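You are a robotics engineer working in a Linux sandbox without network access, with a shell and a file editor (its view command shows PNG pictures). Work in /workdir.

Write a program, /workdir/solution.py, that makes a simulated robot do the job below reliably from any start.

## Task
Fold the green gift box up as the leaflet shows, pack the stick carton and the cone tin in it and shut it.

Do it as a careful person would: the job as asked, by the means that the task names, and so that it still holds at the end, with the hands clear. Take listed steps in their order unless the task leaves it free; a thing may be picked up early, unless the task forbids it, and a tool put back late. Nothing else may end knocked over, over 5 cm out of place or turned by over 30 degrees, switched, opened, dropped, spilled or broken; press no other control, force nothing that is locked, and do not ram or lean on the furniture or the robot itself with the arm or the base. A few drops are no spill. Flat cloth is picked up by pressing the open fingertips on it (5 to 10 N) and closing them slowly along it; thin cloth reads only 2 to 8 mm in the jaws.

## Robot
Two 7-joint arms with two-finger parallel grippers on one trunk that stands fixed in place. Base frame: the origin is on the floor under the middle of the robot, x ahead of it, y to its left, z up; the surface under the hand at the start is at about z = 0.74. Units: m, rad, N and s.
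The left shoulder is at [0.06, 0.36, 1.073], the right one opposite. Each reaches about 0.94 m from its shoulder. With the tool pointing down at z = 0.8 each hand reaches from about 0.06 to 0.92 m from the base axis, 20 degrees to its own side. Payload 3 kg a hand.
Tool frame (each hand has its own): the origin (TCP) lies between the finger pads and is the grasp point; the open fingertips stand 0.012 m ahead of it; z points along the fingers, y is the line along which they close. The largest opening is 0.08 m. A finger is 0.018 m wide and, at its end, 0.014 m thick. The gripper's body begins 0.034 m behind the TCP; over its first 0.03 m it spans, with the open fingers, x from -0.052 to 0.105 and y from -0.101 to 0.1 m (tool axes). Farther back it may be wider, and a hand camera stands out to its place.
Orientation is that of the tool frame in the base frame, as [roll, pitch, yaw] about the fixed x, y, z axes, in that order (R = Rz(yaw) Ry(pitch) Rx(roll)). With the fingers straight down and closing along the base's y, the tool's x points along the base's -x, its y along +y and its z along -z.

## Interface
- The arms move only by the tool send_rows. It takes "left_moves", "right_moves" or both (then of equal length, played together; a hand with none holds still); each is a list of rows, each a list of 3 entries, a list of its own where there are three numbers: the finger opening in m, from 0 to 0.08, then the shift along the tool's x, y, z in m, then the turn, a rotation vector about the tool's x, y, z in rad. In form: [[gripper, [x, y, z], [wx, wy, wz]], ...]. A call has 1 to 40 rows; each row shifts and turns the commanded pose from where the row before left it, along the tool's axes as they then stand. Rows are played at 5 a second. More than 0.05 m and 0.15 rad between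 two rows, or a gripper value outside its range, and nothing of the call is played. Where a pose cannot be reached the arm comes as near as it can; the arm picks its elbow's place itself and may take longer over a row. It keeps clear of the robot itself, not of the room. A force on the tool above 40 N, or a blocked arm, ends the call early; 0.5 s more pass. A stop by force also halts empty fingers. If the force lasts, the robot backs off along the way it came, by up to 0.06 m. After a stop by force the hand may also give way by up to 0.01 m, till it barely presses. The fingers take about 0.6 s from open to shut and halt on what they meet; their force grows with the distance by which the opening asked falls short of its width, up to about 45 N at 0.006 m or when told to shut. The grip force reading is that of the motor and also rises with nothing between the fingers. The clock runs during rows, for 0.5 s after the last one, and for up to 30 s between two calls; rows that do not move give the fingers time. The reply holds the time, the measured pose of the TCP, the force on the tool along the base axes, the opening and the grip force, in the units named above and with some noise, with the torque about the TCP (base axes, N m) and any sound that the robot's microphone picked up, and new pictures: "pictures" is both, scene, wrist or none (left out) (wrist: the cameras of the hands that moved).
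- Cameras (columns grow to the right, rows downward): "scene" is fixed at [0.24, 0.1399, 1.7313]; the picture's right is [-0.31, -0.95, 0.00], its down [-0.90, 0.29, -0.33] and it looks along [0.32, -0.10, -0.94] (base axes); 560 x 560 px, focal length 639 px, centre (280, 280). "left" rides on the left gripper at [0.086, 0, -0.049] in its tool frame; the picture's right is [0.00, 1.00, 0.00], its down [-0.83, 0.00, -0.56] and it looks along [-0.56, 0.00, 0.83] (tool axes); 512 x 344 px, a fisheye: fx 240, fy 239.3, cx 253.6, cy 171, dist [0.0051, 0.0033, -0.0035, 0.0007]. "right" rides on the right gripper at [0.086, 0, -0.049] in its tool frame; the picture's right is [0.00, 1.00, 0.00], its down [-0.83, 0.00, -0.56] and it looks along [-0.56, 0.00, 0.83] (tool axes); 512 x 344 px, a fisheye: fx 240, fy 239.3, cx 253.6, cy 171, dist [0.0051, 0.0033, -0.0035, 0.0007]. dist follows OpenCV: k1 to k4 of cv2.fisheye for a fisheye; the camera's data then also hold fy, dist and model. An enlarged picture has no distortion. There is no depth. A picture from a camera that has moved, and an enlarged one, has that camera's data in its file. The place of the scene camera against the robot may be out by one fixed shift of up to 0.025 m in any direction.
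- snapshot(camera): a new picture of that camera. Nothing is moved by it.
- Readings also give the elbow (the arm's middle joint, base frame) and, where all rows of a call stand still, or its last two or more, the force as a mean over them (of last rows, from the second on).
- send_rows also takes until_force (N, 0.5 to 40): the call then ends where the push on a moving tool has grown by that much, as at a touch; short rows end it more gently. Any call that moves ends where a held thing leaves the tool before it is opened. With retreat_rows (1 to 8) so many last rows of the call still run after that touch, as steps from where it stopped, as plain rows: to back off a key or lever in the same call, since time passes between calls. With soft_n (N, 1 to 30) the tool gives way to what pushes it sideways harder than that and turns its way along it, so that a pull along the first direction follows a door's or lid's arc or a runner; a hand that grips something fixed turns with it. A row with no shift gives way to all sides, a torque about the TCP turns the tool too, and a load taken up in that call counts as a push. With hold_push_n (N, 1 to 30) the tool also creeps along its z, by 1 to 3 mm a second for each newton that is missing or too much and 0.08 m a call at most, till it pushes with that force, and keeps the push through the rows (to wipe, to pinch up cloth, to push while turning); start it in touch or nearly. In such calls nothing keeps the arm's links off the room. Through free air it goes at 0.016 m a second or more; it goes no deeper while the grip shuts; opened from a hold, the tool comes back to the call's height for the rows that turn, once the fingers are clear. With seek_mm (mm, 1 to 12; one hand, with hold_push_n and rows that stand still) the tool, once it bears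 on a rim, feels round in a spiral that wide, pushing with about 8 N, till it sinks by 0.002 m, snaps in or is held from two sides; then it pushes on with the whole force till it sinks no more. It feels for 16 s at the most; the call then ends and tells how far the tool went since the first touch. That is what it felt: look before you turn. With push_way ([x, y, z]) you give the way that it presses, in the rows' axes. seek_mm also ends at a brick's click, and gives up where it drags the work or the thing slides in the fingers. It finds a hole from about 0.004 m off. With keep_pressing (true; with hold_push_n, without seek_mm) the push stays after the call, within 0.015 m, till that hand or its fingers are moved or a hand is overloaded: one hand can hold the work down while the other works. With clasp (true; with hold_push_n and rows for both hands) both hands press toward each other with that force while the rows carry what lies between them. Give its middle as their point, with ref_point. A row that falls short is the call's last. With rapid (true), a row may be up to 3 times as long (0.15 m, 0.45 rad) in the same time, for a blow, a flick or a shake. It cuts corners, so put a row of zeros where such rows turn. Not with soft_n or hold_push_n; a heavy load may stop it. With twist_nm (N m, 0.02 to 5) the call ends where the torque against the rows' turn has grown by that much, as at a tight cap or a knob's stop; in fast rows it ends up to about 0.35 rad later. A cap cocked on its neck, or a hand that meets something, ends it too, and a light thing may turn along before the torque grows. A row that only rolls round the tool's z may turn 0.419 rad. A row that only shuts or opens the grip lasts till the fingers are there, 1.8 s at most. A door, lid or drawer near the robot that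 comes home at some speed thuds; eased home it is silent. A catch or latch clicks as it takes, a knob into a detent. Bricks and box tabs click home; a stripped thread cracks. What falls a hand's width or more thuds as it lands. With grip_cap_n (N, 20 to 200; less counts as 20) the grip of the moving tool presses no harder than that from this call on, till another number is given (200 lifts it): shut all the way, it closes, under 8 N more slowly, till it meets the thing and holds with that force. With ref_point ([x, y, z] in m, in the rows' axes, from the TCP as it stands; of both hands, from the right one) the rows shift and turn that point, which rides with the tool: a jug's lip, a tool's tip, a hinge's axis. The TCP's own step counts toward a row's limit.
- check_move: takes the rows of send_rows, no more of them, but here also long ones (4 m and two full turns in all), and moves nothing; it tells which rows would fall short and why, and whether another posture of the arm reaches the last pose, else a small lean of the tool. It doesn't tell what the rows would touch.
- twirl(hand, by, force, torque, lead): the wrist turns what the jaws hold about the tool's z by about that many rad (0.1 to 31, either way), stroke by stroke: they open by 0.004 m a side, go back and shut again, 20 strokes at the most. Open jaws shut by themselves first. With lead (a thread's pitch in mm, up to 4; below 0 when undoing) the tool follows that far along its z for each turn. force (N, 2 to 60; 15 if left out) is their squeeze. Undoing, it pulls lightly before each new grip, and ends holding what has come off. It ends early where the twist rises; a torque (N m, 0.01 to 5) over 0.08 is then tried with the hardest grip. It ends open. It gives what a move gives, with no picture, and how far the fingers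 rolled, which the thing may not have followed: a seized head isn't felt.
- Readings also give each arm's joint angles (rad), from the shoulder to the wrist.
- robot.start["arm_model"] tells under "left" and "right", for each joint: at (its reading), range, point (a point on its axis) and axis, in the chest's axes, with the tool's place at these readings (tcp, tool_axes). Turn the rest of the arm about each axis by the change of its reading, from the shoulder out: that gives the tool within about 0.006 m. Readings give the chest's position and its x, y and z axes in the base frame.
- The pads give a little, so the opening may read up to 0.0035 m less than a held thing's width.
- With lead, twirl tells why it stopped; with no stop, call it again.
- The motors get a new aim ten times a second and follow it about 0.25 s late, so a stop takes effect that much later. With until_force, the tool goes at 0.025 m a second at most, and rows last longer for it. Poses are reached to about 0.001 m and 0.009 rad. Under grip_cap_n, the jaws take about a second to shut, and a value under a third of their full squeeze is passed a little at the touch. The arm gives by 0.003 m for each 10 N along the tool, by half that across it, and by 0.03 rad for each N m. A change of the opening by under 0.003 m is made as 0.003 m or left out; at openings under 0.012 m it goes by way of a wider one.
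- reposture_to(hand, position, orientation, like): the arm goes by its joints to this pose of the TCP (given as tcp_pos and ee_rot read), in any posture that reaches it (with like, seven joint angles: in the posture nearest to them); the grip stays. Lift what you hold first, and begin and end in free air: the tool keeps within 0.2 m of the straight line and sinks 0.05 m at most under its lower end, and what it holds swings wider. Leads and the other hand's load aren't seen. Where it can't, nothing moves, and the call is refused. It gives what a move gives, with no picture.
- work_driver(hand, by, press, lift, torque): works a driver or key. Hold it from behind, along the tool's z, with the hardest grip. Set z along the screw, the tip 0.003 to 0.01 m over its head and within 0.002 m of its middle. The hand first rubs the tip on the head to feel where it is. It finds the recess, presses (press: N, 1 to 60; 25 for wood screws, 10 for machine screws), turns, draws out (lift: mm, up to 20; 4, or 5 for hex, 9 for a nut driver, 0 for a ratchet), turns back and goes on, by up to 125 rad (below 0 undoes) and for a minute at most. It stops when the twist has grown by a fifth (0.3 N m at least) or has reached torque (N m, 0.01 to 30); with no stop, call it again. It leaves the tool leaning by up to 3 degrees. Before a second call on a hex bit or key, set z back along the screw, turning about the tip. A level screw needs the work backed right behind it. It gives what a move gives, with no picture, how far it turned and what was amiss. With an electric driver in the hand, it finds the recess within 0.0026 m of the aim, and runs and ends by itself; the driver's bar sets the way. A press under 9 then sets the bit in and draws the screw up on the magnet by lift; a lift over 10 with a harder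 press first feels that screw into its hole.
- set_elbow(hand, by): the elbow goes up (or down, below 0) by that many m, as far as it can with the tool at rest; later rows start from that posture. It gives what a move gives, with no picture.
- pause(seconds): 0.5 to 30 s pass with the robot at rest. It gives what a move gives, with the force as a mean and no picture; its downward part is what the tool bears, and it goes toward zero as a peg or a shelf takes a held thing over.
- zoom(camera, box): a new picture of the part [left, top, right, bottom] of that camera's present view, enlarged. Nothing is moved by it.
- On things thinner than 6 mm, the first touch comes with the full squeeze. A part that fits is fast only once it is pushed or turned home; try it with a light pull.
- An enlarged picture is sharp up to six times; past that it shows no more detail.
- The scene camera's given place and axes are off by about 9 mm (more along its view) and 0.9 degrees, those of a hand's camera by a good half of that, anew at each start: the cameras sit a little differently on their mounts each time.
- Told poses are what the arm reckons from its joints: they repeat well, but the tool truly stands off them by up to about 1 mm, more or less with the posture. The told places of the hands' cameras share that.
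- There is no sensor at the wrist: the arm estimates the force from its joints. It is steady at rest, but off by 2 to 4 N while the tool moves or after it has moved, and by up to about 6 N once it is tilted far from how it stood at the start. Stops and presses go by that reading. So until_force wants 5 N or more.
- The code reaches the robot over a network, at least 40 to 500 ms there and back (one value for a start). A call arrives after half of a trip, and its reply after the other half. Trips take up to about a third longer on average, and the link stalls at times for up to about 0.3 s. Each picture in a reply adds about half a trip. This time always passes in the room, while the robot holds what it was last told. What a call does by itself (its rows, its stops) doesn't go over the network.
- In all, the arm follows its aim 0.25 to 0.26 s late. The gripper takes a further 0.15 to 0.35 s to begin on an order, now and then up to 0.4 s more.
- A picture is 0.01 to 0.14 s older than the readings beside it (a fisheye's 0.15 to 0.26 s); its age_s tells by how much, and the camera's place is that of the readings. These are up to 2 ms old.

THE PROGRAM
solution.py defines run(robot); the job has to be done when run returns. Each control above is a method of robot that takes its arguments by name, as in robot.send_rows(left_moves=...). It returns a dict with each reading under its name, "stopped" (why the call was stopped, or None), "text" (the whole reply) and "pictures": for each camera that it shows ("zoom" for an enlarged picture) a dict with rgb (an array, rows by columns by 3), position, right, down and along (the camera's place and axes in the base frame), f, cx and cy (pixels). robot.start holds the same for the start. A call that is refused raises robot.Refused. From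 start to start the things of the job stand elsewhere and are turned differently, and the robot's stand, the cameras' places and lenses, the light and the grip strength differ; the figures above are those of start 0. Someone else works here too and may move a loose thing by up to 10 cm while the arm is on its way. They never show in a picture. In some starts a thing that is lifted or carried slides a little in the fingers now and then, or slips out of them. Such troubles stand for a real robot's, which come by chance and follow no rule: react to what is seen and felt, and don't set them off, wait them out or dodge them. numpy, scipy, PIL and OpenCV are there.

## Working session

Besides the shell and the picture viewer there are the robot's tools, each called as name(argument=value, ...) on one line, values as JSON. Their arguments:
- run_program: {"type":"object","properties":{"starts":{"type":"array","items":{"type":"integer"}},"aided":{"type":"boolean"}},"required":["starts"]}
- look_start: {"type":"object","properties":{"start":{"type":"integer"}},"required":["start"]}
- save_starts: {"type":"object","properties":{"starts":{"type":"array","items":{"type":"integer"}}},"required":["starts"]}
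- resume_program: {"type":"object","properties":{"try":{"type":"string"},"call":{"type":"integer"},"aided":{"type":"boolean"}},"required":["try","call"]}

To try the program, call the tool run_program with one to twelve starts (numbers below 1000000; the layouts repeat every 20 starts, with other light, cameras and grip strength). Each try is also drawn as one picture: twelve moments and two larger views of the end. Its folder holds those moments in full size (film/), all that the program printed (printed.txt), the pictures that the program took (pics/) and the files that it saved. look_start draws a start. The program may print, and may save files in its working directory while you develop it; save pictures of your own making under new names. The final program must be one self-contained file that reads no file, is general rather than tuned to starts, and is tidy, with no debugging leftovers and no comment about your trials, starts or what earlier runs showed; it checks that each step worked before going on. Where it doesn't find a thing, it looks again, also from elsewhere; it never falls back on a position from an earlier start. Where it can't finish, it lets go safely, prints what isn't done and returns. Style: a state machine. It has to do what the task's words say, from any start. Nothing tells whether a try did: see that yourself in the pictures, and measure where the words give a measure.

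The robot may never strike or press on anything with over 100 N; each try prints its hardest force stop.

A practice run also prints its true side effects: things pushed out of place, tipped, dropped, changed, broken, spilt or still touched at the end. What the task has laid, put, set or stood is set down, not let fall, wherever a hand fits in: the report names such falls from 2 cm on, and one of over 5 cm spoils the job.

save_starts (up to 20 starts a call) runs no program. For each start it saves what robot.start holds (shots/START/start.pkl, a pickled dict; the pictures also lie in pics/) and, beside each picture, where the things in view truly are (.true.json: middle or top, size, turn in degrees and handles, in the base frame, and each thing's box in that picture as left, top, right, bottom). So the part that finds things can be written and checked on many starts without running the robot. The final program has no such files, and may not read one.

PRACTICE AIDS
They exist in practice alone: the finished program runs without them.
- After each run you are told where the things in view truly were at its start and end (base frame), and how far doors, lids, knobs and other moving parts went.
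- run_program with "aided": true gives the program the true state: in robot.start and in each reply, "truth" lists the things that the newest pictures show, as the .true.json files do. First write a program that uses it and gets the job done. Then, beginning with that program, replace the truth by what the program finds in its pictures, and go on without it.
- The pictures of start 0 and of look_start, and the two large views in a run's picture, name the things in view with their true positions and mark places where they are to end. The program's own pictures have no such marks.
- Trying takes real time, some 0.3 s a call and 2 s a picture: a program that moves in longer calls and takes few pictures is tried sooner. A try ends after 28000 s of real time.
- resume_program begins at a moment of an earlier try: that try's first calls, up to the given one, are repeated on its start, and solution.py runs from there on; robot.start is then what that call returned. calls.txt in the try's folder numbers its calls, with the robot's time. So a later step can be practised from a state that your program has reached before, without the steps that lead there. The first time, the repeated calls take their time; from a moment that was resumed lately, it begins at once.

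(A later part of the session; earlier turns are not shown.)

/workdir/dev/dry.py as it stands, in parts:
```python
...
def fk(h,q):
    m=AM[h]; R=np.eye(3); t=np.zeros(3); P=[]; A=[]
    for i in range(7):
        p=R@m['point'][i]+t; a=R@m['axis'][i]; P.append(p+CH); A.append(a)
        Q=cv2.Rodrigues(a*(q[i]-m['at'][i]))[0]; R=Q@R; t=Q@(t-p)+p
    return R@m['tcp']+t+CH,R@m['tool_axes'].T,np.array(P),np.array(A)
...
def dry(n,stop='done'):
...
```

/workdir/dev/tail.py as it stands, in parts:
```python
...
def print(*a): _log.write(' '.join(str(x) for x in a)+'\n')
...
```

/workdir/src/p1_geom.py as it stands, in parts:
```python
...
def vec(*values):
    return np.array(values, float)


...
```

View /workdir/runs/111_start40/film.png

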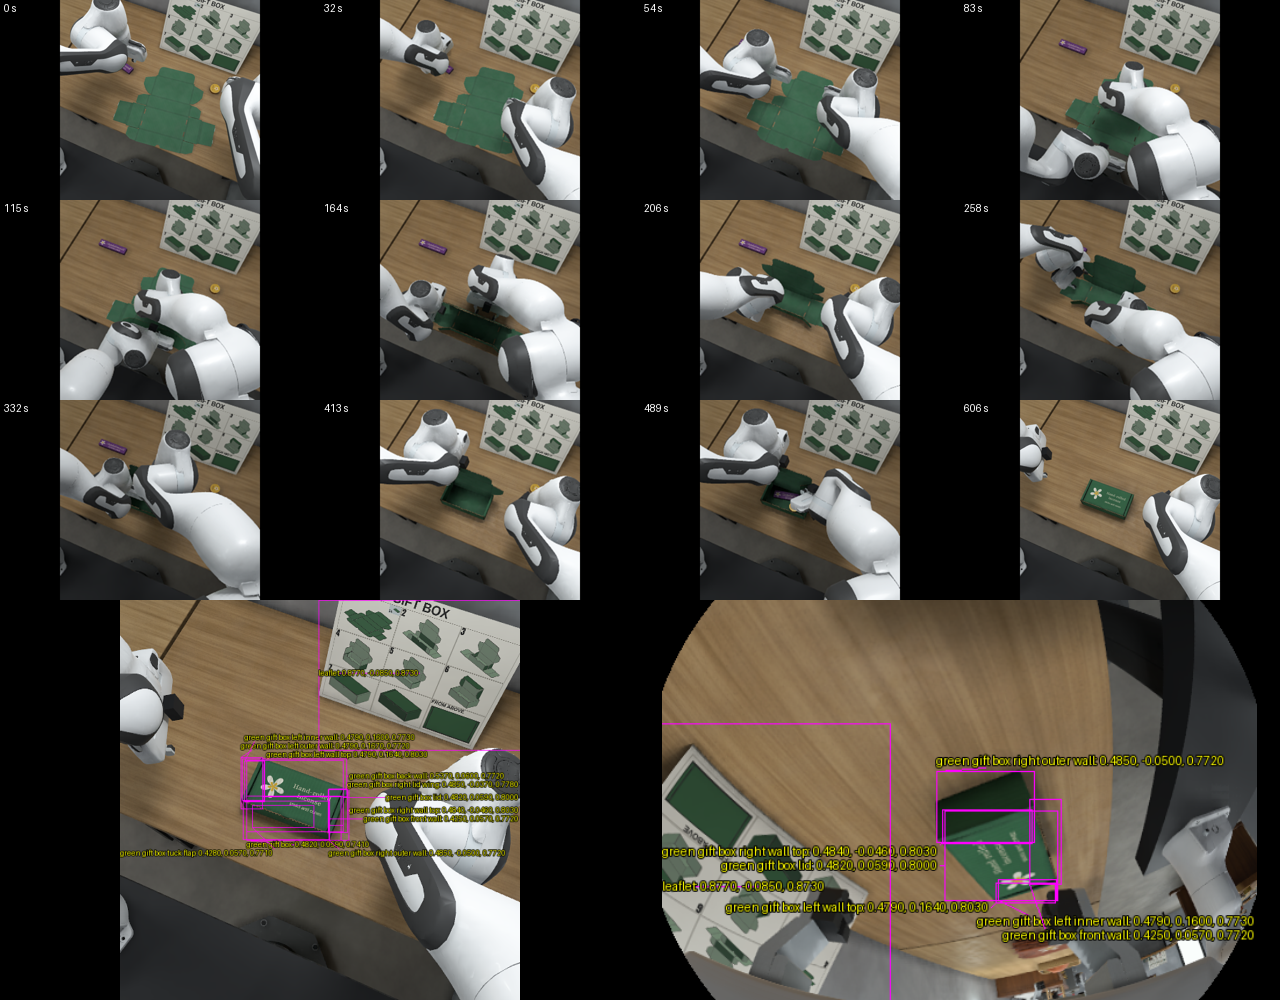

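```bash
cd /workdir && for n in 45 57 40 47; do echo "### $n"; a=$(grep -m1 "== left ears" runs/111_start$n/log.txt | sed 's/.*#\([0-9]*\).*/\1/'); awk -v a=$a '{k=$1; gsub("#","",k); if (k+0>=a && k+0<=a+16) print}' runs/111_start$n/moves.txt | cut -c1-210; done; cat dev/dry.py | head -90
```

```text
### 45
#114 246s hold_front:1101 l [468. 312. 222.] e[ 0.1 -0.4  0.1] F[ 0. -0. -0.] w79.7 j[ 0.1 -0.2 -0.   2.6  0.3  0.7 -1.3] r [424.  -5.  40.] e[ 0.2 -0.1  0. ] F[ 0. -0.  0.] w40.0 j[ 0.5  0.5  0.4  2.4  1.   0.
#115 248s pinch:1094 l [468. 312. 222.] e[ 0.1 -0.3  0.1] F[ 0. -1. -1.] w79.7 j[ 0.1 -0.2 -0.   2.6  0.3  0.7 -1.3] r [424.  -5.  40.] e[0.  0.1 0.1] F[ 0. -1. -1.] w2.6 j[ 0.4  0.5  0.4  2.4  1.   0.1 -1.8]
#116 249s hold_front:1109 l [468. 312. 222.] e[-0.  -0.3  0.1] F[ 0. -1. -1.] w79.7 j[ 0.1 -0.2 -0.   2.6  0.3  0.7 -1.3] r [424.  -5.  36.] e[0.1 0.2 3.8] F[-3. -1.  9.] w2.6 j[ 0.5  0.5  0.4  2.4  1.   0.1 -1
#118 251s ears:1537 l [585. 327. 141.] e[ 0.1 -0.2 -0.7] F[ 2. -1. -2.] w79.7 j[ 0.1  0.3 -0.1  2.2  0.5  0.8 -1.9] r [424.  -5.  36.] e[0.1 0.1 3.7] F[-3.  0. 11.] w2.6 j[ 0.4  0.5  0.4  2.4  1.   0.1 -1.8]
#119 253s ears:1539 l [517. 220.  45.] e[-0.7 -0.3  0.2] F[-0.  1.  1.] w79.7 j[ 0.1  0.4  0.1  2.3  0.9  0.7 -2.4] r [424.  -5.  36.] e[-0.   0.1  3.7] F[-4. -1. 13.] w2.6 j[ 0.4  0.5  0.4  2.4  1.   0.1 -1.8]
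#121 262s ears:1542 l [489. 253. 137.] e[-0.7 -0.1  0.2] F[-1. -1. -1.] w79.7 j[ 0.   0.1  0.1  2.5  0.9  0.8 -1.9] r [424.  -5.  36.] e[ 0.3 -0.1  3.5] F[-2. -1.  9.] w2.6 j[ 0.4  0.5  0.4  2.4  1.   0.1 -1.8]
#122 266s ears:1539 l [376. 186.  83.] e[0. 0. 0.] F[ 1.  3. -1.] w0.0 j[-0.4  0.1  1.   2.8  1.1  0.  -0.8] r [425.  -6.  40.] e[0. 0. 0.] F[ 1.  0. -1.] w2.6 j[ 0.5  0.5  0.4  2.4  1.   0.1 -1.8]
#126 270s let_go:1058 l [371. 201. 260.] e[-1.8 -1.7  1.3] F[ 0. -0. -2.] w0.0 j[-0.3 -0.8  0.7  2.8  0.9  1.  -0.5] r [425.  -6.  40.] e[-0.8  0.5 -0.6] F[-1. -1. -0.] w2.6 j[ 0.4  0.5  0.4  2.4  1.   0.1 -1.8
### 57
#137 291s hold_front:1101 l [465. 312. 222.] e[-0.3 -0.4 -0. ] F[-1.  0.  1.] w79.8 j[ 0.1 -0.3 -0.1  2.7  0.3  0.7 -1.3] r [416.  -5.  40.] e[-0.3  0.2  0.3] F[1. 0. 1.] w39.6 j[ 0.4  0.5  0.4  2.4  1.   0.  -
#138 293s pinch:1094 l [465. 312. 222.] e[-0.1 -0.3 -0.1] F[-1. -0.  1.] w79.8 j[ 0.1 -0.3 -0.1  2.7  0.3  0.7 -1.3] r [416.  -5.  40.] e[-0.1 -0.1  0.1] F[ 1. -0.  2.] w2.8 j[ 0.4  0.5  0.4  2.4  1.   0.  -1.8
#139 295s hold_front:1109 l [465. 312. 222.] e[-0.2 -0.3 -0. ] F[-0.  0.  1.] w79.8 j[ 0.1 -0.3 -0.1  2.7  0.3  0.7 -1.3] r [416.  -5.  36.] e[-0.  0.  4.] F[-1.  0.  9.] w2.8 j[ 0.5  0.5  0.4  2.4  1.1  0.1 -1
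#141 296s ears:1537 l [583. 325. 141.] e[-0.3  0.5 -0.1] F[-0.  0.  3.] w79.8 j[ 0.1  0.3 -0.1  2.2  0.5  0.8 -2. ] r [416.  -5.  36.] e[ 0.1 -0.1  4. ] F[-2. -0. 12.] w2.8 j[ 0.5  0.5  0.4  2.4  1.1  0.1 -1.9]
#142 298s ears:1539 l [514. 219.  45.] e[0.4 0.2 0.1] F[ 2. -1.  4.] w79.8 j[ 0.1  0.4  0.1  2.3  0.9  0.7 -2.4] r [416.  -5.  36.] e[ 0.1 -0.1  4. ] F[-1.  1. 10.] w2.8 j[ 0.5  0.5  0.4  2.4  1.1  0.1 -1.9]
#144 309s ears:1542 l [487. 253. 137.] e[ 0.3 -0.1 -0.3] F[ 2. -2.  2.] w79.8 j[ 0.1  0.1  0.   2.5  0.9  0.8 -1.8] r [416.  -5.  36.] e[ 0.7 -0.4  3.9] F[ 1. -0.  9.] w2.8 j[ 0.5  0.5  0.4  2.4  1.1  0.  -1.9]
#145 313s ears:1539 l [375. 184.  75.] e[0. 0. 0.] F[ 1. -1.  3.] w0.0 j[-0.4  0.2  1.1  2.8  1.1 -0.  -0.8] r [418.  -6.  41.] e[0. 0. 0.] F[ 1. -1.  0.] w2.8 j[ 0.5  0.5  0.4  2.4  1.1  0.1 -1.8]
#149 317s let_go:1058 l [370. 199. 260.] e[-1.4 -1.   1. ] F[4. 2. 2.] w0.0 j[-0.3 -0.8  0.8  2.8  1.   1.  -0.5] r [418.  -6.  41.] e[-1.2  0.  -0.7] F[ 1.  1. -1.] w2.8 j[ 0.5  0.5  0.4  2.4  1.1  0.  -1.9]
### 40
#114 251s hold_front:1101 l [470. 313. 222.] e[-0.2  0.3  0.4] F[-0. -2.  1.] w80.0 j[ 0.1 -0.2 -0.1  2.6  0.3  0.7 -1.3] r [423.  -4.  40.] e[-0.1  0.   0.2] F[-1.  1. -0.] w40.2 j[ 0.5  0.5  0.4  2.4  1.   0.
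#115 253s pinch:1094 l [470. 313. 222.] e[0.1 0.2 0.2] F[-1. -2.  0.] w80.0 j[ 0.1 -0.2 -0.1  2.6  0.3  0.7 -1.3] r [423.  -4.  40.] e[-0.1 -0.3  0. ] F[-2.  1.  2.] w2.7 j[ 0.5  0.5  0.4  2.4  1.   0.1 -1.8]
#116 254s hold_front:1109 l [470. 313. 222.] e[-0.1  0.2  0.3] F[-1. -2.  0.] w80.0 j[ 0.1 -0.2 -0.1  2.6  0.3  0.7 -1.3] r [423.  -4.  36.] e[ 0.2 -0.2  4. ] F[-2. -0. 12.] w2.7 j[ 0.5  0.5  0.4  2.4  1.   0.1
#118 256s ears:1537 l [589. 325. 141.] e[-0.7  0.1  0.2] F[-2. -2.  0.] w80.0 j[ 0.1  0.3 -0.1  2.2  0.5  0.8 -2. ] r [423.  -4.  36.] e[ 0.2 -0.3  4. ] F[-3.  1. 12.] w2.7 j[ 0.5  0.5  0.4  2.4  1.   0.  -1.8]
#119 258s ears:1539 l [519. 219.  45.] e[ 0.2  0.7 -0.1] F[-0. -2.  1.] w80.0 j[ 0.1  0.5  0.1  2.3  0.9  0.7 -2.4] r [423.  -4.  36.] e[ 0.2 -0.2  3.9] F[-3.  0. 12.] w2.7 j[ 0.5  0.5  0.4  2.4  1.   0.  -1.8]
#121 268s ears:1542 l [492. 253. 137.] e[ 0.1  0.2 -0.4] F[-1. -3. -0.] w80.0 j[ 0.   0.1  0.   2.5  0.9  0.8 -1.9] r [423.  -4.  36.] e[ 0.3 -0.1  3.8] F[-3. -3. 11.] w2.7 j[ 0.4  0.5  0.4  2.4  1.   0.  -1.8]
#122 271s ears:1539 l [385. 184.  43.] e[ 0.2 -0.2  0.5] F[ 0. -1.  0.] w0.0 j[ 0.3  0.3  0.4  2.6  1.7  0.1 -1.3] r [423.  -4.  36.] e[ 0.2 -0.1  3.8] F[-3.  0. 11.] w2.7 j[ 0.4  0.5  0.4  2.4  1.   0.  -1.8]
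#124 281s ears:1542 l [426. 240. 135.] e[-0.3  0.7  0.5] F[ 1. -3. -0.] w0.0 j[ 0.1 -0.1  0.2  2.8  0.9  0.4 -0.8] r [423.  -4.  36.] e[0.3 0.  3.5] F[-0. -0. 10.] w2.7 j[ 0.4  0.5  0.4  2.4  1.   0.  -1.8]
#125 283s overlook:1041 l [468. 313. 222.] e[ 0.1  1.1 -0. ] F[-0. -3. -0.] w79.6 j[ 0.  -0.2  0.   2.7  0.3  0.7 -1.3] r [423.  -4.  36.] e[0.3 0.1 3.5] F[0. 0. 9.] w2.7 j[ 0.4  0.5  0.4  2.4  1.   0.  -1.8]
#126 286s release_front:1113 l [468. 313. 222.] e[-0.2 -0.  -0.1] F[ 0. -1. -0.] w79.6 j[ 0.  -0.2  0.   2.7  0.3  0.7 -1.3] r [ 420. -115.  151.] e[-0.3  0.1 -0.9] F[0. 1. 0.] w39.8 j[ 0.4 -0.   0.2  2.7  0.9 
### 47
#122 273s hold_front:1101 l [470. 313. 222.] e[ 0.4 -0.2  0.1] F[ 1.  1. -0.] w79.5 j[ 0.1 -0.2 -0.1  2.6  0.3  0.7 -1.3] r [423.  -4.  40.] e[-0.1  0.1 -0.9] F[-1.  1.  2.] w40.0 j[ 0.5  0.5  0.4  2.4  1.   0.
#123 275s pinch:1094 l [470. 313. 222.] e[ 0.4 -0.1  0.1] F[1. 1. 0.] w79.5 j[ 0.1 -0.2 -0.1  2.6  0.3  0.7 -1.3] r [423.  -4.  40.] e[ 0.1  0.  -0.4] F[-1.  1.  2.] w2.6 j[ 0.5  0.5  0.4  2.4  1.   0.1 -1.8]
#124 276s hold_front:1109 l [470. 313. 222.] e[ 0.3 -0.1  0.2] F[1. 1. 0.] w79.5 j[ 0.1 -0.2 -0.1  2.6  0.3  0.7 -1.3] r [423.  -4.  36.] e[-0.2  0.4  3.5] F[-5.  0. 13.] w2.6 j[ 0.5  0.5  0.4  2.4  1.   0.  -1
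#126 278s ears:1537 l [592. 324. 141.] e[ 0.2 -0.5 -0.1] F[-1.  0.  2.] w79.5 j[ 0.1  0.3 -0.1  2.2  0.5  0.8 -2. ] r [423.  -4.  36.] e[-0.2  0.5  3.4] F[-6. -0. 17.] w2.6 j[ 0.5  0.5  0.4  2.4  1.   0.  -1.8]
#127 280s ears:1539 l [522. 219.  45.] e[-0.2 -0.5  0.3] F[-0.  1.  1.] w79.5 j[ 0.1  0.5  0.1  2.3  0.9  0.7 -2.4] r [423.  -4.  36.] e[-0.4  0.8  3.3] F[-2.  0. 12.] w2.6 j[ 0.5  0.5  0.4  2.4  1.   0.  -1.8]
#129 290s ears:1542 l [495. 253. 137.] e[-0.8  0.3  0.6] F[0. 0. 1.] w79.5 j[ 0.1  0.1  0.   2.5  0.9  0.8 -1.9] r [423.  -4.  36.] e[-0.4  0.6  3. ] F[-1.  1. 10.] w2.6 j[ 0.5  0.5  0.4  2.4  1.   0.  -1.8]
#130 294s ears:1539 l [384. 178.  43.] e[-0.4 -0.7  0.3] F[0. 1. 0.] w0.0 j[-0.4  0.4  0.9  2.8  0.9 -0.2 -0.7] r [423.  -4.  36.] e[-0.3  0.4  2.9] F[-4.  0. 12.] w2.6 j[ 0.5  0.5  0.4  2.4  1.   0.  -1.8]
#132 304s ears:1542 l [428. 240. 135.] e[ 0.5 -0.  -0.1] F[-0.  1.  0.] w0.0 j[-0.7 -0.1  1.   2.8  1.   0.5 -0.9] r [423.  -4.  36.] e[-0.3  0.5  2.8] F[2. 2. 7.] w2.6 j[ 0.5  0.5  0.4  2.4  1.   0.  -1.8]
#133 306s overlook:1041 l [471. 313. 222.] e[-0.2  0.2  0.7] F[ 0. -1.  1.] w79.7 j[-0.7 -0.3  0.8  2.6  0.6  0.8 -1.5] r [423.  -4.  36.] e[-0.1  0.6  2.9] F[ 0.  0. 11.] w2.6 j[ 0.5  0.5  0.4  2.4  1.   0.  -
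import glob,pickle,sys,json,builtins
src=''.join(open(f).read()+'\n' for f in sorted(glob.glob('/workdir/src/p*.py'),key=lambda f:f.replace('_','0')))
exec(src.replace('raise Trouble(','('))
np.set_printoptions(precision=1,suppress=True,linewidth=200)
S=pickle.load(open('/workdir/shots/3/start.pkl','rb')); AM={h:{k:np.array(v) for k,v in m.items() if k!='note'} for h,m in S['arm_model'].items() if h in('left','right')}; CH=vec(0,0,1.073)
def fk(h,q):
    m=AM[h]; R=np.eye(3); t=np.zeros(3); P=[]; A=[]
    for i in range(7):
        p=R@m['point'][i]+t; a=R@m['axis'][i]; P.append(p+CH); A.append(a)
        Q=cv2.Rodrigues(a*(q[i]-m['at'][i]))[0]; R=Q@R; t=Q@(t-p)+p
    return R@m['tcp']+t+CH,R@m['tool_axes'].T,np.array(P),np.array(A)
def ik(h,p,R,q,n=12,pull=None):
    q=np.array(q,float); lo,hi=AM[h]['range'].T
    for _ in range(n):
        c,Q,P,A=fk(h,q); e=np.r_[p-c,.3*cv2.Rodrigues(R@Q.T)[0].ravel()]
        if np.abs(e).max()<3e-4 and pull is None: break
        J=np.vstack([np.cross(A,c-P).T,.3*A.T]); w=np.ones(7)
        for _ in range(2):
            Ji=(J*w).T@np.linalg.inv((J*w)@J.T+1e-5*np.eye(6)); d=Ji@e
            w=np.where(((q+d>hi-.03)&(d>0))|((q+d<lo+.03)&(d<0)),1e-3,w)
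        if pull is not None: d+=.3*(np.eye(7)-Ji@J)@(pull-q)
        q=np.clip(q+d*min(1,.2/max(1e-9,np.abs(d).max())),lo,hi)
    return q,1000*np.linalg.norm(e),P
def segd(a,b,c,d):
    t=np.linspace(0,1,8)[:,None]; return np.linalg.norm((a+t*(b-a))[:,None]-(c+t*(d-c))[None],axis=2).min()*1000
TRACE=[]; EVERY=4
class Fake:
    class Refused(Exception): pass
    def __init__(s):
        s.q={h:vec(*S[h+'_joint angles']) for h in AM}; s.P={h:fk(h,s.q[h])[2] for h in AM}; s.pose={h:list(fk(h,s.q[h])[:2]) for h in AM}; s.w={h:.08 for h in AM}; s.t=0; s.rec=[]; s.start=s.rep()
    def rep(s):
        r={'text':'heard: click','stopped':None}
        for h in AM: r.update({h+'_tcp_pos':s.pose[h][0],h+'_ee_rot':Rotation.from_matrix(s.pose[h][1]).as_euler('xyz'),h+'_width':max(s.w[h],.009),h+'_joint angles':s.q[h]})
        return r
    def send_rows(s,**k):
        rows={h:k[h+'_moves'] for h in AM if h+'_moves' in k}; f=sys._getframe(2); f=f.f_back if f.f_code.co_name=='work' else f
        st={h:dict(j5=0,j6=9,j4=0,err=0,dq=0) for h in rows}; near=999
        for i in range(len(next(iter(rows.values())))):
            for h in rows:
                g,d,w=rows[h][i]; p,R=s.pose[h]; p2,R2=p+R@d,R@cv2.Rodrigues(np.array(w))[0]; q0=s.q[h]
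                if np.any(d) or np.any(w):
                    s.q[h],e,s.P[h]=ik(h,p2,R2,s.q[h]); o=st[h]; q=s.q[h]
                    o.update(j5=max(o['j5'],abs(q[4])),j6=min(o['j6'],abs(q[5])),j4=max(o['j4'],q[3]),err=max(o['err'],e),dq=max(o['dq'],abs(q-q0).max()))
                s.pose[h]=[p2,R2]; s.w[h]=g
            if TRACE and any(a in s.state+'/'+f.f_code.co_name for a in TRACE) and i%EVERY==0: print('     ',i,*(f"{h[0]} {JOB.box.local(1000*s.pose[h][0]-TABLE).round()} {s.q[h]}" for h in rows))
            L,Rr=([s.P[h][3],s.P[h][5],s.P[h][6]] for h in('left','right')); near=min(near,*(segd(*L[a:a+2],*Rr[b:b+2]) for a in(0,1) for b in(0,1))); s.t+=.2
        s.t+=.8; s.rec.append((s.state,f.f_code.co_name,st,near,{h:s.q[h].copy() for h in AM})); return s.rep()
    def reposture_to(s,hand,position,orientation,like):
        s.pose[hand]=[vec(*position),Rotation.from_euler('xyz',orientation).as_matrix()]; s.q[hand],e,s.P[hand]=ik(hand,*s.pose[hand],like,40,vec(*like)); s.t+=2; return s.rep()
    def pause(s,seconds): s.t+=seconds
LAY=json.load(open('/workdir/tmp/layouts.json'))
class Dry(Job):
    def look(self,*a,**k): return []
    def note_items(self,*a): return True
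    def feel_front_edge(self,t): return 0.
    def touch_table(self,pose_at,sides): Job.touch_table(self,pose_at,sides); return {s:0. for s in sides}
def best_sighting(views,card,item,area,floor=0): return namedtuple('S','frame whole')(JOB.items[item] if not floor else Frame(*JOB.box.world(*((-20,20,0) if item is CARTON else (42,-19,0)))[:2],JOB.box.yaw+14),True)
Arms.views=lambda *a:[]
def dry(n,stop='done'):
    global JOB
    L=LAY[str(n)]; r=Fake(); JOB=job=Dry(r); job.card=dict(L['st']); e,foot,mid=L['desk']; foot=foot or 720; e=foot-490; end=mid-600
    job.desk=Desk(e,end,foot,end+600,footprint(WORLD,(e+5,end+5),(foot-10,end+1195))); job.items={CARTON:Frame(*L['carton']),TIN:Frame(*L['tin'])}; state='align'; r.state='survey'
    job.arms.move(both(lambda s:survey_pose(s,430,-s*170,190,0,-10,5)))
    for _ in range(40):
        if state==stop: break
        job.tries[state]+=4*(job.tries[state]>0)+1; r.state=state; order=[*STATES,'done']; state=STATES[state].action(job) or order[order.index(state)+1]
    return r
def flags(rec):
    state,fn,st,near,q=rec; o=[]
    for h,v in st.items():
        if v['j5']>2.2: o.append(f"{h[0]}:j5={v['j5']:.1f}")
        if v['dq']>.5: o.append(f"{h[0]}:dq={v['dq']:.1f}")
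        if v['j4']>2.93: o.append(f"{h[0]}:j4={v['j4']:.2f}")
        if v['err']>2: o.append(f"{h[0]}:SHORT={v['err']:.0f}")
        if abs(q[h][2])>.9: o.append(f"{h[0]}:j3={q[h][2]:.1f}")
    if near<190: o.append(f'near={near:.0f}')
    return o
if __name__=='__main__':
    if sys.argv[1]=='t': TRACE=sys.argv[4:]; EVERY=int(sys.argv[3]); dry(int(sys.argv[2]))
    elif sys.argv[1]=='v':
        r=dry(int(sys.argv[2]))
        for rec in r.rec:
            if any(a in rec[0]+rec[1] for a in sys.argv[3:]): print(rec[0],rec[1],*(f'{h[0]}{rec[4][h]}' for h in rec[2]),round(rec[3]),*flags(rec))
    else:
        for n in sys.argv[1:]:
            r=dry(int(n)); print(n,f'{r.t:.0f}s','; '.join(f'{rec[0]}/{rec[1]} '+','.join(flags(rec)) for rec in r.rec if flags(rec)))
```

```bash
cd /workdir && for d in runs/111_*; do echo "### $d"; awk '/ears:1539|ears:1542/{print}' $d/moves.txt | sed -e 's/e\[[^]]*\]//g' -e 's/F\[[^]]*\]//g' | awk '{print}' | grep -E "l \[(3[0-9][0-9]|4[0-4][0-9])\." | sed 's/ r \[.*//' | cut -c1-120; done; grep -h "reposture" runs/111_start45/calls.txt | cut -c1-300 | head -5
```

```text
### runs/111_start40
#98 211s ears:1539 l [422. 124.  36.]   w2.7 j[ 1.   0.4 -0.4  2.5  1.6  0.4 -2.4]
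#100 221s ears:1542 l [422. 124.  36.]   w2.7 j[ 1.   0.4 -0.4  2.5  1.6  0.4 -2.4]
#101 224s ears:1539 l [422. 124.  36.]   w2.7 j[ 1.   0.4 -0.4  2.5  1.6  0.4 -2.4]
#103 234s ears:1542 l [422. 124.  36.]   w2.7 j[ 1.   0.4 -0.4  2.5  1.6  0.4 -2.4]
#122 271s ears:1539 l [385. 184.  43.]   w0.0 j[ 0.3  0.3  0.4  2.6  1.7  0.1 -1.3]
#124 281s ears:1542 l [426. 240. 135.]   w0.0 j[ 0.1 -0.1  0.2  2.8  0.9  0.4 -0.8]
### runs/111_start41
#122 259s ears:1539 l [422. 124.  36.]   w2.5 j[ 0.5  0.4  0.2  2.5  1.4  0.2 -2.3]
#124 269s ears:1542 l [422. 124.  36.]   w2.5 j[ 0.5  0.4  0.2  2.5  1.4  0.2 -2.3]
#125 272s ears:1539 l [422. 124.  36.]   w2.5 j[ 0.5  0.4  0.2  2.5  1.4  0.2 -2.3]
#127 282s ears:1542 l [422. 124.  36.]   w2.5 j[ 0.5  0.4  0.2  2.5  1.4  0.2 -2.3]
#145 320s ears:1539 l [383. 174.  43.]   w0.0 j[-0.4  0.4  0.9  2.8  0.9 -0.2 -0.6]
#147 330s ears:1542 l [427. 239. 135.]   w0.0 j[-0.7 -0.2  1.1  2.8  1.1  0.5 -0.9]
### runs/111_start43
#98 201s ears:1539 l [422. 124.  36.]   w2.5 j[ 1.   0.4 -0.3  2.5  1.5  0.4 -2.4]
#100 212s ears:1542 l [422. 124.  36.]   w2.5 j[ 1.   0.4 -0.3  2.5  1.5  0.4 -2.4]
#101 215s ears:1539 l [422. 124.  36.]   w2.5 j[ 1.   0.4 -0.3  2.5  1.5  0.4 -2.4]
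#103 225s ears:1542 l [422. 124.  36.]   w2.5 j[ 1.   0.4 -0.3  2.5  1.5  0.4 -2.4]
#122 261s ears:1539 l [384. 182.  43.]   w0.0 j[ 0.3  0.3  0.3  2.6  1.7  0.1 -1.3]
#124 271s ears:1542 l [426. 240. 135.]   w0.0 j[ 0.2 -0.1  0.1  2.8  0.9  0.4 -0.8]
### runs/111_start45
#99 209s ears:1539 l [423. 124.  36.]   w2.6 j[ 0.3  0.4  0.3  2.5  1.4  0.1 -2.3]
#101 218s ears:1542 l [423. 124.  36.]   w2.6 j[ 0.3  0.4  0.3  2.5  1.4  0.1 -2.3]
#102 221s ears:1539 l [423. 124.  36.]   w2.6 j[ 0.3  0.4  0.3  2.5  1.4  0.1 -2.3]
#104 231s ears:1542 l [423. 124.  36.]   w2.6 j[ 0.3  0.4  0.3  2.5  1.4  0.1 -2.3]
#122 266s ears:1539 l [376. 186.  83.]   w0.0 j[-0.4  0.1  1.   2.8  1.1  0.  -0.8]
#141 291s ears:1539 l [376. 175.  43.]   w0.0 j[ 0.5  0.3  0.2  2.6  1.7  0.1 -1.3]
#143 301s ears:1542 l [419. 239. 135.]   w0.0 j[ 0.3 -0.1  0.   2.8  0.9  0.4 -0.8]
### runs/111_start46
#128 247s ears:1539 l [422. 124.  36.]   w2.9 j[ 1.   0.4 -0.3  2.5  1.5  0.4 -2.4]
#130 256s ears:1542 l [422. 124.  36.]   w2.9 j[ 1.   0.4 -0.3  2.5  1.5  0.4 -2.4]
#131 259s ears:1539 l [422. 124.  36.]   w2.9 j[ 1.   0.4 -0.3  2.5  1.5  0.4 -2.4]
#133 269s ears:1542 l [422. 124.  36.]   w2.9 j[ 1.   0.4 -0.3  2.5  1.6  0.4 -2.4]
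#152 305s ears:1539 l [385. 182.  43.]   w0.0 j[ 0.3  0.3  0.4  2.6  1.7  0.1 -1.3]
#154 315s ears:1542 l [427. 239. 135.]   w0.0 j[ 0.2 -0.1  0.2  2.8  0.9  0.4 -0.8]
### runs/111_start47
#107 232s ears:1539 l [423. 124.  36.]   w2.6 j[ 0.2  0.4  0.4  2.5  1.3  0.1 -2.3]
#109 241s ears:1542 l [423. 124.  36.]   w2.6 j[ 0.2  0.4  0.4  2.5  1.3  0.1 -2.3]
#110 244s ears:1539 l [423. 124.  36.]   w2.6 j[ 0.2  0.4  0.4  2.5  1.3  0.1 -2.3]
#112 254s ears:1542 l [423. 124.  36.]   w2.6 j[ 0.2  0.4  0.4  2.5  1.3  0.1 -2.3]
#130 294s ears:1539 l [384. 178.  43.]   w0.0 j[-0.4  0.4  0.9  2.8  0.9 -0.2 -0.7]
#132 304s ears:1542 l [428. 240. 135.]   w0.0 j[-0.7 -0.1  1.   2.8  1.   0.5 -0.9]
### runs/111_start48
#128 253s ears:1539 l [422. 124.  36.]   w2.7 j[ 0.4  0.4  0.3  2.5  1.4  0.2 -2.3]
#130 263s ears:1542 l [422. 124.  36.]   w2.7 j[ 0.4  0.4  0.3  2.5  1.4  0.2 -2.3]
#131 266s ears:1539 l [422. 124.  36.]   w2.7 j[ 0.4  0.4  0.3  2.5  1.4  0.2 -2.3]
#133 277s ears:1542 l [422. 124.  36.]   w2.7 j[ 0.4  0.4  0.3  2.5  1.4  0.2 -2.3]
#151 314s ears:1539 l [385. 177.  43.]   w0.0 j[-0.4  0.4  0.9  2.8  0.9 -0.2 -0.7]
#153 324s ears:1542 l [429. 239. 135.]   w0.0 j[-0.7 -0.1  1.1  2.8  1.1  0.5 -0.9]
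### runs/111_start53
#120 261s ears:1539 l [422. 124.  36.]   w2.7 j[ 0.7  0.4 -0.1  2.5  1.5  0.3 -2.4]
#122 270s ears:1542 l [422. 124.  36.]   w2.7 j[ 0.7  0.4 -0.1  2.5  1.5  0.3 -2.4]
#123 273s ears:1539 l [422. 124.  36.]   w2.7 j[ 0.7  0.4 -0.1  2.5  1.5  0.3 -2.4]
#125 284s ears:1542 l [422. 124.  36.]   w2.7 j[ 0.7  0.4 -0.1  2.5  1.5  0.3 -2.4]
#143 323s ears:1539 l [384. 174.  43.]   w0.0 j[-0.3  0.4  0.9  2.8  1.  -0.2 -0.7]
#145 333s ears:1542 l [429. 240. 135.]   w0.0 j[-0.7 -0.1  1.1  2.8  1.1  0.5 -0.9]
### runs/111_start55
#126 249s ears:1539 l [422. 124.  36.]   w2.6 j[ 0.8  0.4 -0.1  2.5  1.5  0.3 -2.4]
#128 259s ears:1542 l [422. 124.  36.]   w2.6 j[ 0.8  0.4 -0.1  2.5  1.5  0.3 -2.4]
#129 262s ears:1539 l [422. 124.  36.]   w2.6 j[ 0.8  0.4 -0.1  2.5  1.5  0.3 -2.4]
#131 272s ears:1542 l [422. 124.  36.]   w2.6 j[ 0.8  0.4 -0.2  2.5  1.5  0.3 -2.4]
#149 307s ears:1539 l [385. 183.  43.]   w0.0 j[ 0.3  0.3  0.4  2.6  1.7  0.1 -1.3]
#151 317s ears:1542 l [427. 239. 135.]   w0.0 j[ 0.1 -0.1  0.2  2.8  0.9  0.4 -0.8]
### runs/111_start56
#123 296s ears:1539 l [422. 124.  36.]   w2.7 j[ 0.9  0.4 -0.3  2.5  1.5  0.3 -2.4]
#125 306s ears:1542 l [422. 124.  36.]   w2.7 j[ 0.9  0.4 -0.3  2.5  1.5  0.3 -2.4]
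#126 309s ears:1539 l [422. 124.  36.]   w2.7 j[ 0.9  0.4 -0.3  2.5  1.5  0.3 -2.4]
#128 320s ears:1542 l [422. 124.  36.]   w2.7 j[ 0.9  0.4 -0.3  2.5  1.5  0.3 -2.4]
#147 361s ears:1539 l [386. 181.  43.]   w0.0 j[ 0.2  0.3  0.4  2.6  1.7  0.1 -1.3]
#149 371s ears:1542 l [428. 240. 135.]   w0.0 j[ 0.1 -0.1  0.2  2.8  0.9  0.4 -0.8]
### runs/111_start57
#121 251s ears:1539 l [416. 124.  36.]   w2.8 j[ 1.   0.4 -0.4  2.5  1.6  0.4 -2.4]
#123 260s ears:1542 l [416. 124.  36.]   w2.8 j[ 1.   0.4 -0.4  2.5  1.6  0.4 -2.4]
#124 263s ears:1539 l [416. 124.  36.]   w2.8 j[ 1.   0.4 -0.4  2.5  1.6  0.4 -2.4]
#126 274s ears:1542 l [416. 124.  36.]   w2.8 j[ 1.   0.4 -0.4  2.5  1.6  0.4 -2.4]
#145 313s ears:1539 l [375. 184.  75.]   w0.0 j[-0.4  0.2  1.1  2.8  1.1 -0.  -0.8]
#164 342s ears:1539 l [378. 175.  43.]   w0.0 j[-0.4  0.4  0.9  2.8  0.9 -0.2 -0.6]
#166 353s ears:1542 l [422. 238. 135.]   w0.0 j[-0.7 -0.2  1.1  2.8  1.1  0.5 -0.9]
### runs/111_start59
#105 224s ears:1539 l [416. 124.  36.]   w2.7 j[ 0.9  0.4 -0.3  2.5  1.5  0.3 -2.4]
#107 235s ears:1542 l [416. 124.  36.]   w2.7 j[ 0.9  0.4 -0.3  2.5  1.5  0.3 -2.4]
#108 238s ears:1539 l [416. 124.  36.]   w2.7 j[ 0.9  0.4 -0.3  2.5  1.5  0.3 -2.4]
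#110 248s ears:1542 l [416. 124.  36.]   w2.7 j[ 0.9  0.4 -0.3  2.5  1.5  0.3 -2.4]
#128 285s ears:1539 l [373. 181.  72.]   w0.0 j[-0.4  0.3  1.1  2.8  1.  -0.1 -0.7]
#147 313s ears:1539 l [375. 174.  43.]   w0.0 j[-0.4  0.4  0.9  2.8  0.9 -0.2 -0.7]
#149 323s ears:1542 l [419. 241. 135.]   w0.0 j[-0.8 -0.2  1.2  2.8  1.2  0.5 -0.9]
33 63.7 s reposture_to
72 150.2 s reposture_to
88 194.2 s reposture_to
106 235.2 s reposture_to
113 243.5 s reposture_to
```

```bash
cd /workdir && export OMP_NUM_THREADS=1 && python3 dev/dry.py t 17 2 "left ears/ears" | cut -c1-120 | sed -n 1,70p; sed -n '/#113/p;/#112/p' runs/111_start45/moves.txt | cut -c1-150
```

```text
      0 l [-255.   20.  202.] [ 0.7 -0.1 -0.7  2.6  0.3  0.7 -1.4]
      2 l [-261.   81.  161.] [ 0.7  0.2 -0.7  2.3  0.6  0.8 -1.9]
      0 l [-247.   96.  140.] [ 0.6  0.3 -0.6  2.2  0.8  1.  -2.2]
      2 l [-213.   66.  138.] [ 0.6  0.3 -0.6  2.3  0.8  1.1 -2.4]
      4 l [-187.   52.   93.] [ 0.6  0.4 -0.5  2.3  1.   1.  -2.5]
      6 l [-158.   38.   45.] [ 0.6  0.5 -0.4  2.3  1.1  0.9 -2.5]
      0 l [-157.   27.   45.] [ 0.6  0.5 -0.4  2.3  1.2  0.8 -2.5]
      2 l [-152.   16.   47.] [ 0.7  0.4 -0.4  2.4  1.2  0.8 -2.4]
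      4 l [-142.    5.   52.] [ 0.7  0.4 -0.4  2.4  1.3  0.8 -2.2]
      6 l [-130.   -3.   57.] [ 0.7  0.4 -0.4  2.5  1.3  0.8 -2. ]
      8 l [-120.   -7.   60.] [ 0.7  0.4 -0.4  2.5  1.4  0.8 -1.9]
      10 l [-106.  -11.   62.] [ 0.7  0.4 -0.4  2.5  1.4  0.8 -1.8]
      12 l [-87. -10.  63.] [ 0.7  0.4 -0.4  2.4  1.5  0.9 -1.7]
      14 l [-74.  -4.  63.] [ 0.7  0.4 -0.4  2.4  1.5  0.9 -1.7]
      16 l [-70.  -2.  63.] [ 0.7  0.4 -0.4  2.4  1.5  0.9 -1.6]
      18 l [-70.  -2.  63.] [ 0.7  0.4 -0.4  2.4  1.5  0.9 -1.6]
      20 l [-70.  -2.  63.] [ 0.7  0.4 -0.4  2.4  1.5  0.9 -1.6]
      22 l [-70.  -2.  63.] [ 0.7  0.4 -0.4  2.4  1.5  0.9 -1.6]
      24 l [-70.  -2.  63.] [ 0.7  0.4 -0.4  2.4  1.5  0.9 -1.6]
      26 l [-70.  -2.  63.] [ 0.7  0.4 -0.4  2.4  1.5  0.9 -1.6]
      28 l [-70.  -2.  63.] [ 0.7  0.4 -0.4  2.4  1.5  0.9 -1.6]
      30 l [-70.  -2.  63.] [ 0.7  0.4 -0.4  2.4  1.5  0.9 -1.6]
      32 l [-85. -10.  63.] [ 0.7  0.4 -0.4  2.4  1.5  0.9 -1.7]
      34 l [-110.  -10.   62.] [ 0.7  0.4 -0.4  2.5  1.4  0.8 -1.8]
      36 l [-124.   -6.   59.] [ 0.7  0.4 -0.4  2.5  1.4  0.8 -1.9]
      38 l [-135.   -1.   55.] [ 0.7  0.4 -0.4  2.4  1.3  0.8 -2.1]
      0 l [-173.    5.  109.] [ 0.7  0.2 -0.5  2.5  1.1  0.8 -2. ]
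      0 l [-186.   -6.  138.] [ 0.7  0.1 -0.6  2.6  1.   0.8 -1.8]
      2 l [-173.  -35.  141.] [ 0.8 -0.1 -0.5  2.7  1.   0.6 -1.5]
      4 l [-160.  -63.  144.] [ 0.8 -0.1 -0.4  2.8  0.9  0.4 -1.1]
      6 l [-147.  -92.  147.] [ 0.7 -0.2 -0.3  2.9  0.7  0.3 -0.6]
      8 l [-132. -103.  110.] [ 0.9 -0.1 -0.3  2.9  1.1  0.2 -0.7]
      10 l [-116.  -97.   43.] [ 0.9  0.3 -0.3  2.7  1.7  0.2 -1.3]
      0 l [-124.  -94.   43.] [ 0.9  0.3 -0.3  2.7  1.7  0.2 -1.3]
      2 l [-134.  -88.   43.] [ 0.9  0.3 -0.3  2.7  1.7  0.2 -1.3]
      4 l [-142.  -78.   42.] [ 0.9  0.3 -0.3  2.7  1.7  0.3 -1.3]
      6 l [-146.  -65.   42.] [ 0.9  0.3 -0.3  2.6  1.6  0.3 -1.3]
      8 l [-147.  -52.   41.] [ 0.8  0.3 -0.3  2.6  1.6  0.3 -1.3]
      10 l [-144.  -38.   41.] [ 0.8  0.3 -0.3  2.6  1.6  0.4 -1.3]
      12 l [-131.  -23.   40.] [ 0.8  0.4 -0.3  2.5  1.5  0.4 -1.2]
      14 l [-112.  -18.   40.] [ 0.8  0.4 -0.3  2.5  1.5  0.4 -1.1]
      16 l [-100.  -19.   40.] [ 0.8  0.4 -0.3  2.5  1.5  0.4 -1.1]
      18 l [-90. -23.  40.] [ 0.8  0.4 -0.3  2.5  1.5  0.4 -1.1]
      20 l [-87. -25.  40.] [ 0.8  0.4 -0.3  2.5  1.5  0.4 -1.1]
      22 l [-87. -25.  40.] [ 0.8  0.4 -0.3  2.5  1.5  0.4 -1.1]
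      24 l [-87. -25.  40.] [ 0.8  0.4 -0.3  2.5  1.5  0.4 -1.1]
      26 l [-87. -25.  40.] [ 0.8  0.4 -0.3  2.5  1.5  0.4 -1.1]
      28 l [-87. -25.  40.] [ 0.8  0.4 -0.3  2.5  1.5  0.4 -1.1]
      30 l [-87. -25.  40.] [ 0.8  0.4 -0.3  2.5  1.5  0.4 -1.1]
      32 l [-87. -25.  40.] [ 0.8  0.4 -0.3  2.5  1.5  0.4 -1.1]
      34 l [-87. -25.  40.] [ 0.8  0.4 -0.3  2.5  1.5  0.4 -1.1]
      36 l [-111.  -18.   40.] [ 0.8  0.4 -0.3  2.5  1.5  0.4 -1.1]
      38 l [-135.  -26.   40.] [ 0.8  0.4 -0.3  2.5  1.5  0.4 -1.2]
      0 l [-147.  -45.   41.] [ 0.8  0.3 -0.3  2.6  1.6  0.4 -1.3]
      2 l [-169.  -50.  104.] [ 0.8  0.  -0.4  2.8  1.1  0.3 -1. ]
```

```bash
cd /workdir && for n in 40 45 57 59; do echo "## $n"; grep -n "reposture" runs/111_start$n/moves.txt | cut -c1-60 | head -8;  a=$(grep -m1 "== left ears" runs/111_start$n/log.txt | sed 's/.*#\([0-9]*\).*/\1/'); awk -v a=$a '{k=$1; gsub("#","",k); if (k+0>=a-4 && k+0<=a+4) print}' runs/111_start$n/moves.txt | sed -e 's/e\[[^]]*\]//g' -e 's/F\[[^]]*\]//g' | cut -c1-170; done; sed -n 108,116p runs/111_start45/calls.txt; cat dev/tail.py | head -70
```

```text
## 40
#106 241s release_front:1113 l [418. 234. 151.]   w39.8 j[ 0.9 -0.2 -0.6  2.8  0.6  0.4 -1.9] r [ 472. -192.  222.]   w80.0 j[ 0.3 -0.2  0.   2.6  0.3  0.7 -1. ]
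#107 242s overlook:1041 l [470. 313. 222.]   w80.0 j[ 0.5 -0.3 -0.5  2.7  0.1  0.7 -1.2] r [ 472. -192.  222.]   w80.0 j[ 0.3 -0.2  0.   2.6  0.3  0.7 -1. ]
#114 251s hold_front:1101 l [470. 313. 222.]   w80.0 j[ 0.1 -0.2 -0.1  2.6  0.3  0.7 -1.3] r [423.  -4.  40.]   w40.2 j[ 0.5  0.5  0.4  2.4  1.   0.1 -1.8]
## 45
#107 238s release_front:1113 l [419. 234. 151.]   w39.7 j[ 0.2 -0.1  0.1  2.8  0.8  0.5 -2. ] r [ 474. -193.  222.]   w80.0 j[ 0.3 -0.2  0.   2.6  0.3  0.7 -1.1]
#108 240s overlook:1041 l [468. 312. 222.]   w79.7 j[-0.1 -0.2  0.1  2.6  0.4  0.8 -1.3] r [ 474. -193.  222.]   w80.0 j[ 0.3 -0.2  0.   2.6  0.3  0.7 -1.1]
#114 246s hold_front:1101 l [468. 312. 222.]   w79.7 j[ 0.1 -0.2 -0.   2.6  0.3  0.7 -1.3] r [424.  -5.  40.]   w40.0 j[ 0.5  0.5  0.4  2.4  1.   0.1 -1.8]
## 57
#129 281s release_front:1113 l [412. 234. 151.]   w39.8 j[ 0.8 -0.2 -0.5  2.9  0.6  0.4 -1.9] r [ 464. -193.  222.]   w79.6 j[ 0.3 -0.2  0.   2.6  0.3  0.7 -1. ]
#130 283s overlook:1041 l [465. 312. 222.]   w79.8 j[ 0.5 -0.3 -0.4  2.7  0.2  0.7 -1.2] r [ 464. -193.  222.]   w79.6 j[ 0.3 -0.2  0.   2.6  0.3  0.7 -1. ]
#137 291s hold_front:1101 l [465. 312. 222.]   w79.8 j[ 0.1 -0.3 -0.1  2.7  0.3  0.7 -1.3] r [416.  -5.  40.]   w39.6 j[ 0.4  0.5  0.4  2.4  1.   0.  -1.8]
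## 59
#113 256s release_front:1113 l [412. 234. 151.]   w39.7 j[ 0.8 -0.2 -0.5  2.8  0.7  0.4 -1.9] r [ 466. -192.  222.]   w80.0 j[ 0.3 -0.2  0.   2.6  0.3  0.7 -1. ]
#114 257s overlook:1041 l [464. 313. 222.]   w79.7 j[ 0.4 -0.3 -0.4  2.7  0.2  0.7 -1.2] r [ 466. -192.  222.]   w80.0 j[ 0.3 -0.2  0.   2.6  0.3  0.7 -1. ]
#120 264s hold_front:1101 l [464. 313. 222.]   w79.7 j[ 0.1 -0.3 -0.1  2.7  0.3  0.7 -1.3] r [417.  -3.  40.]   w40.0 j[ 0.5  0.5  0.4  2.4  1.   0.1 -1.8]
108 239.8 s send_rows
109 239.8 s snapshot
110 239.9 s snapshot
111 241.7 s snapshot
112 241.8 s snapshot
113 243.5 s reposture_to
114 246.0 s send_rows
115 247.8 s send_rows
116 249.2 s send_rows

# ======== development harness
import pickle, traceback, time as _time, builtins
np.set_printoptions(precision=1,suppress=True,linewidth=200)
_log=open('log.txt','w',buffering=1)
def print(*a): _log.write(' '.join(str(x) for x in a)+'\n')
_N={'front wall':'front','back wall':'back','lid':'lid','tuck flap':'tuck'}
for _s in ('left','right'):
    _N.update({f'{_s} front ear':f'{_s} front ear',f'{_s} back ear':f'{_s} back ear',f'{_s} lid wing':f'{_s} wing',f'{_s} outer wall':f'{_s} outer',f'{_s} wall top':f'{_s} top',f'{_s} inner wall':f'{_s} inner'})
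_short=lambda k:k if ' ' not in k else ''.join(w[0] for w in k.split())
class Spy:
    def __init__(s,r): s.r=r; s.start=r.start; s.Refused=r.Refused; s.T={}; s.n=CALL0; s.t=r.start.get('time',0)
    def __getattr__(s,k):
        f=getattr(s.r,k)
        def g(**a):
            r=f(**a); s.n+=1; s.t=r.get('time',s.t)
            for t in r.get('truth') or []: s.T[t['name'].replace('green gift box ','')]=t
            ex=' | '.join(l for l in r['text'].split('\n') if l and not l.startswith(('time:','left_','right_','chest','left joints allow','right joints allow','stops so far','hardest press')) and 'picture' not in l[:12])
            if ex and k!='snapshot': print(f'  NOTE #{s.n} {s.t:.0f}s',k,ex[:260],*([h[0]+str(vec(*r[h+'_joint angles'])) for h in('left','right')] if 'force' in ex or 'blocked' in ex else []))
            return r
        return g
def true_card(T):
    P={'front wall':(0,-56.5),'left outer wall':(-108.2,0),'right outer wall':(108.2,0),'green gift box':(0,0),'back wall':(0,56.5)}
    st={_N[k]:t['now'] for k,t in T.items() if k in _N and 'now' in t}
    if 'green gift box' not in T: return st
    b=T['green gift box']; pitch=b.get('tilt',0) if b.get('tilt',0)>3 else 0
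    if pitch: st['pitch']=min(pitch+.5,st.get('back',pitch)); st['back']=st.get('back',pitch)-st['pitch']
    a=[(v[0],56.5-(56.5-v[1])*cs(pitch)[0]) for k,v in P.items() if k in T]; c=[(T[k].get('pivot') or T[k]['centre'])[:2] for k in P if k in T]
    a=np.array(a); c=np.array(c)*1000
    A=a-a.mean(0); C=c-c.mean(0); th=np.degrees(np.arctan2((A[:,0]*C[:,1]-A[:,1]*C[:,0]).sum(),(A*C).sum())) if len(a)>2 else b['yaw']
    o=c.mean(0)-turn(z=th)[:2,:2]@a.mean(0); st.update(x=o[0],y=o[1],yaw=th); return st
_ag=[]; _agreement=agreement
def agreement(*a): _ag.append(round(float(_agreement(*a)),2)); return _ag[-1]
def look(self,*sides,scan=None):
    spy=self.arms.robot; spy.T={}; views=self.arms.views(*sides); tr=true_card(spy.T); prior=dict(self.card); err=None; t0=_time.process_time()
    try: est=follow_card(views,dict(self.card),self.slack,scan or {})
    except Trouble as e: est=None; err=e
    pickle.dump(dict(pics=[(v.raw,v.side,{s:tuple(h) for s,h in v.hands.items()}) for v in views],prior=prior,slack=dict(self.slack),scan=scan,truth=tr,state=self.state,T=spy.T),open(f'look{spy.n:03d}.pkl','wb'))
    o=f'  look #{spy.n} {spy.t:.0f}s '
    if est:
        o+=f"ag {_ag[-1]:.2f} at {vec(est['x'],est['y'],est['yaw'])} cpu {_time.process_time()-t0:.1f} "
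        if 'x' in tr: o+=f"err {frame_of(tr).local(frame_of(est).o)[:2]} {wrap(est['yaw']-tr['yaw']):.1f} "
    else: o+=f'LOST {_ag[-2:]} '
    o+=' '.join(f"{_short(k)}={tr.get(k,np.nan):.0f}/{(est or {}).get(k,0):.0f}" for k in ['pitch',*PANELS] if (k in (scan or {}) or abs(tr.get(k,(est or {}).get(k,0))-(est or prior).get(k,0))>3))
    print(o)
    if TRUST and 'x' in tr and (not est or TRUST>1): self.card={**(est or prior),**{k:v for k,v in tr.items() if k in ('x','y','yaw') or k in self.card}}
    elif err: raise err
    else: self.card=est
    return views
Bench.look=look
_vi=View.__init__
def _vinit(self,picture,side,hands): _vi(self,picture,side,hands); self.raw=dict(picture)
View.__init__=_vinit
_mv=Arms.move
def _move(self,*w,**k):
    try: _mv(self,*w,**k)
    finally:
        import sys; f=sys._getframe(1); f=f.f_back if f.f_code.co_name=='work' else f
        _mlog.write(f"#{self.robot.n} {self.robot.t:.0f}s {f.f_code.co_name}:{f.f_lineno} "+' '.join(f"{NAME[s][0]} {self.aim[s].p.round()} e{self.lag(s)} F{vec(*self.reply[NAME[s]+'_force']).round()} w{self.width(s):.1f} j{vec(*self.reply[NAME[s]+'_joint angles'])}" for s in NAME)+'\n')
Arms.move=_move; _mlog=open('moves.txt','w',buffering=1)
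_ji=Job.__init__
def _jinit(self,robot):
    _ji(self,Spy(robot)); self.state='survey'
    if RESUME:
        d=pickle.loads(RESUME); self.card,self.slack=d['card'],d['slack']; self.desk=Desk(*d['desk'][:4],np.unpackbits(d['desk'][4])[:334*534].reshape(334,534)>0)
        self.items={(CARTON if k=='stick carton' else TIN):Frame(*v) for k,v in d['items'].items()}; self.arms.aim={s:Pose(*p) for s,p in d['aim'].items()}; self.state=d['state']; self.arms.offset={s:vec(*(self.card.get((s,i),0) for i in (6,7,99))) for s in NAME}
Job.__init__=_jinit
def checkpoint(job,state):
    spy=job.arms.robot; job.state=state; print(f'== {state} #{spy.n} {spy.t:.0f}s')
    if job.desk:
```

```bash
cd /workdir && export OMP_NUM_THREADS=1 && cat > tmp/n1.py <<'E'
import sys; sys.argv=['x','none']
exec(open('/workdir/dev/dry.py').read().split("if __name__")[0])
def show(tag,l,r):
    PL=fk('left',vec(*l)); PR=fk('right',vec(*r))
    print(tag,'L el',(PL[2][3]*1000).round(),'wr',(PL[2][5]*1000).round(),'j7',(PL[2][6]*1000).round(),'R el',(PR[2][3]*1000).round(),'wr',(PR[2][5]*1000).round(),'j7',(PR[2][6]*1000).round(),'d',round(1000*np.linalg.norm(PL[2][5]-PR[2][5])))
r=(0.45,0.5,0.4,2.4,1.03,0.07,-1.82)
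show('blocked',(-.4,.12,1.,2.8,1.1,0,-.8),r)
show('blocked',(-.4,.25,1.1,2.8,1.,-.1,-.7),r)
show('passed',(-.4,.4,.9,2.8,.9,-.2,-.65),r)
show('good',(.3,.3,.4,2.6,1.7,.1,-1.3),r)
E
python3 tmp/n1.py
```

```text
blocked L el [ 163.  328. 1381.] wr [ 295.  196. 1036.] j7 [390. 214. 937.] R el [ 242. -236. 1314.] wr [323. -59. 973.] j7 [408. -42. 864.] d 264
blocked L el [ 194.  337. 1370.] wr [ 273.  171. 1023.] j7 [369. 172. 924.] R el [ 242. -236. 1314.] wr [323. -59. 973.] j7 [408. -42. 864.] d 240
passed L el [ 242.  367. 1344.] wr [294. 213. 986.] j7 [385. 230. 883.] R el [ 242. -236. 1314.] wr [323. -59. 973.] j7 [408. -42. 864.] d 274
good L el [ 209.  280. 1352.] wr [ 323.  135. 1006.] j7 [379. 171. 884.] R el [ 242. -236. 1314.] wr [323. -59. 973.] j7 [408. -42. 864.] d 197
```

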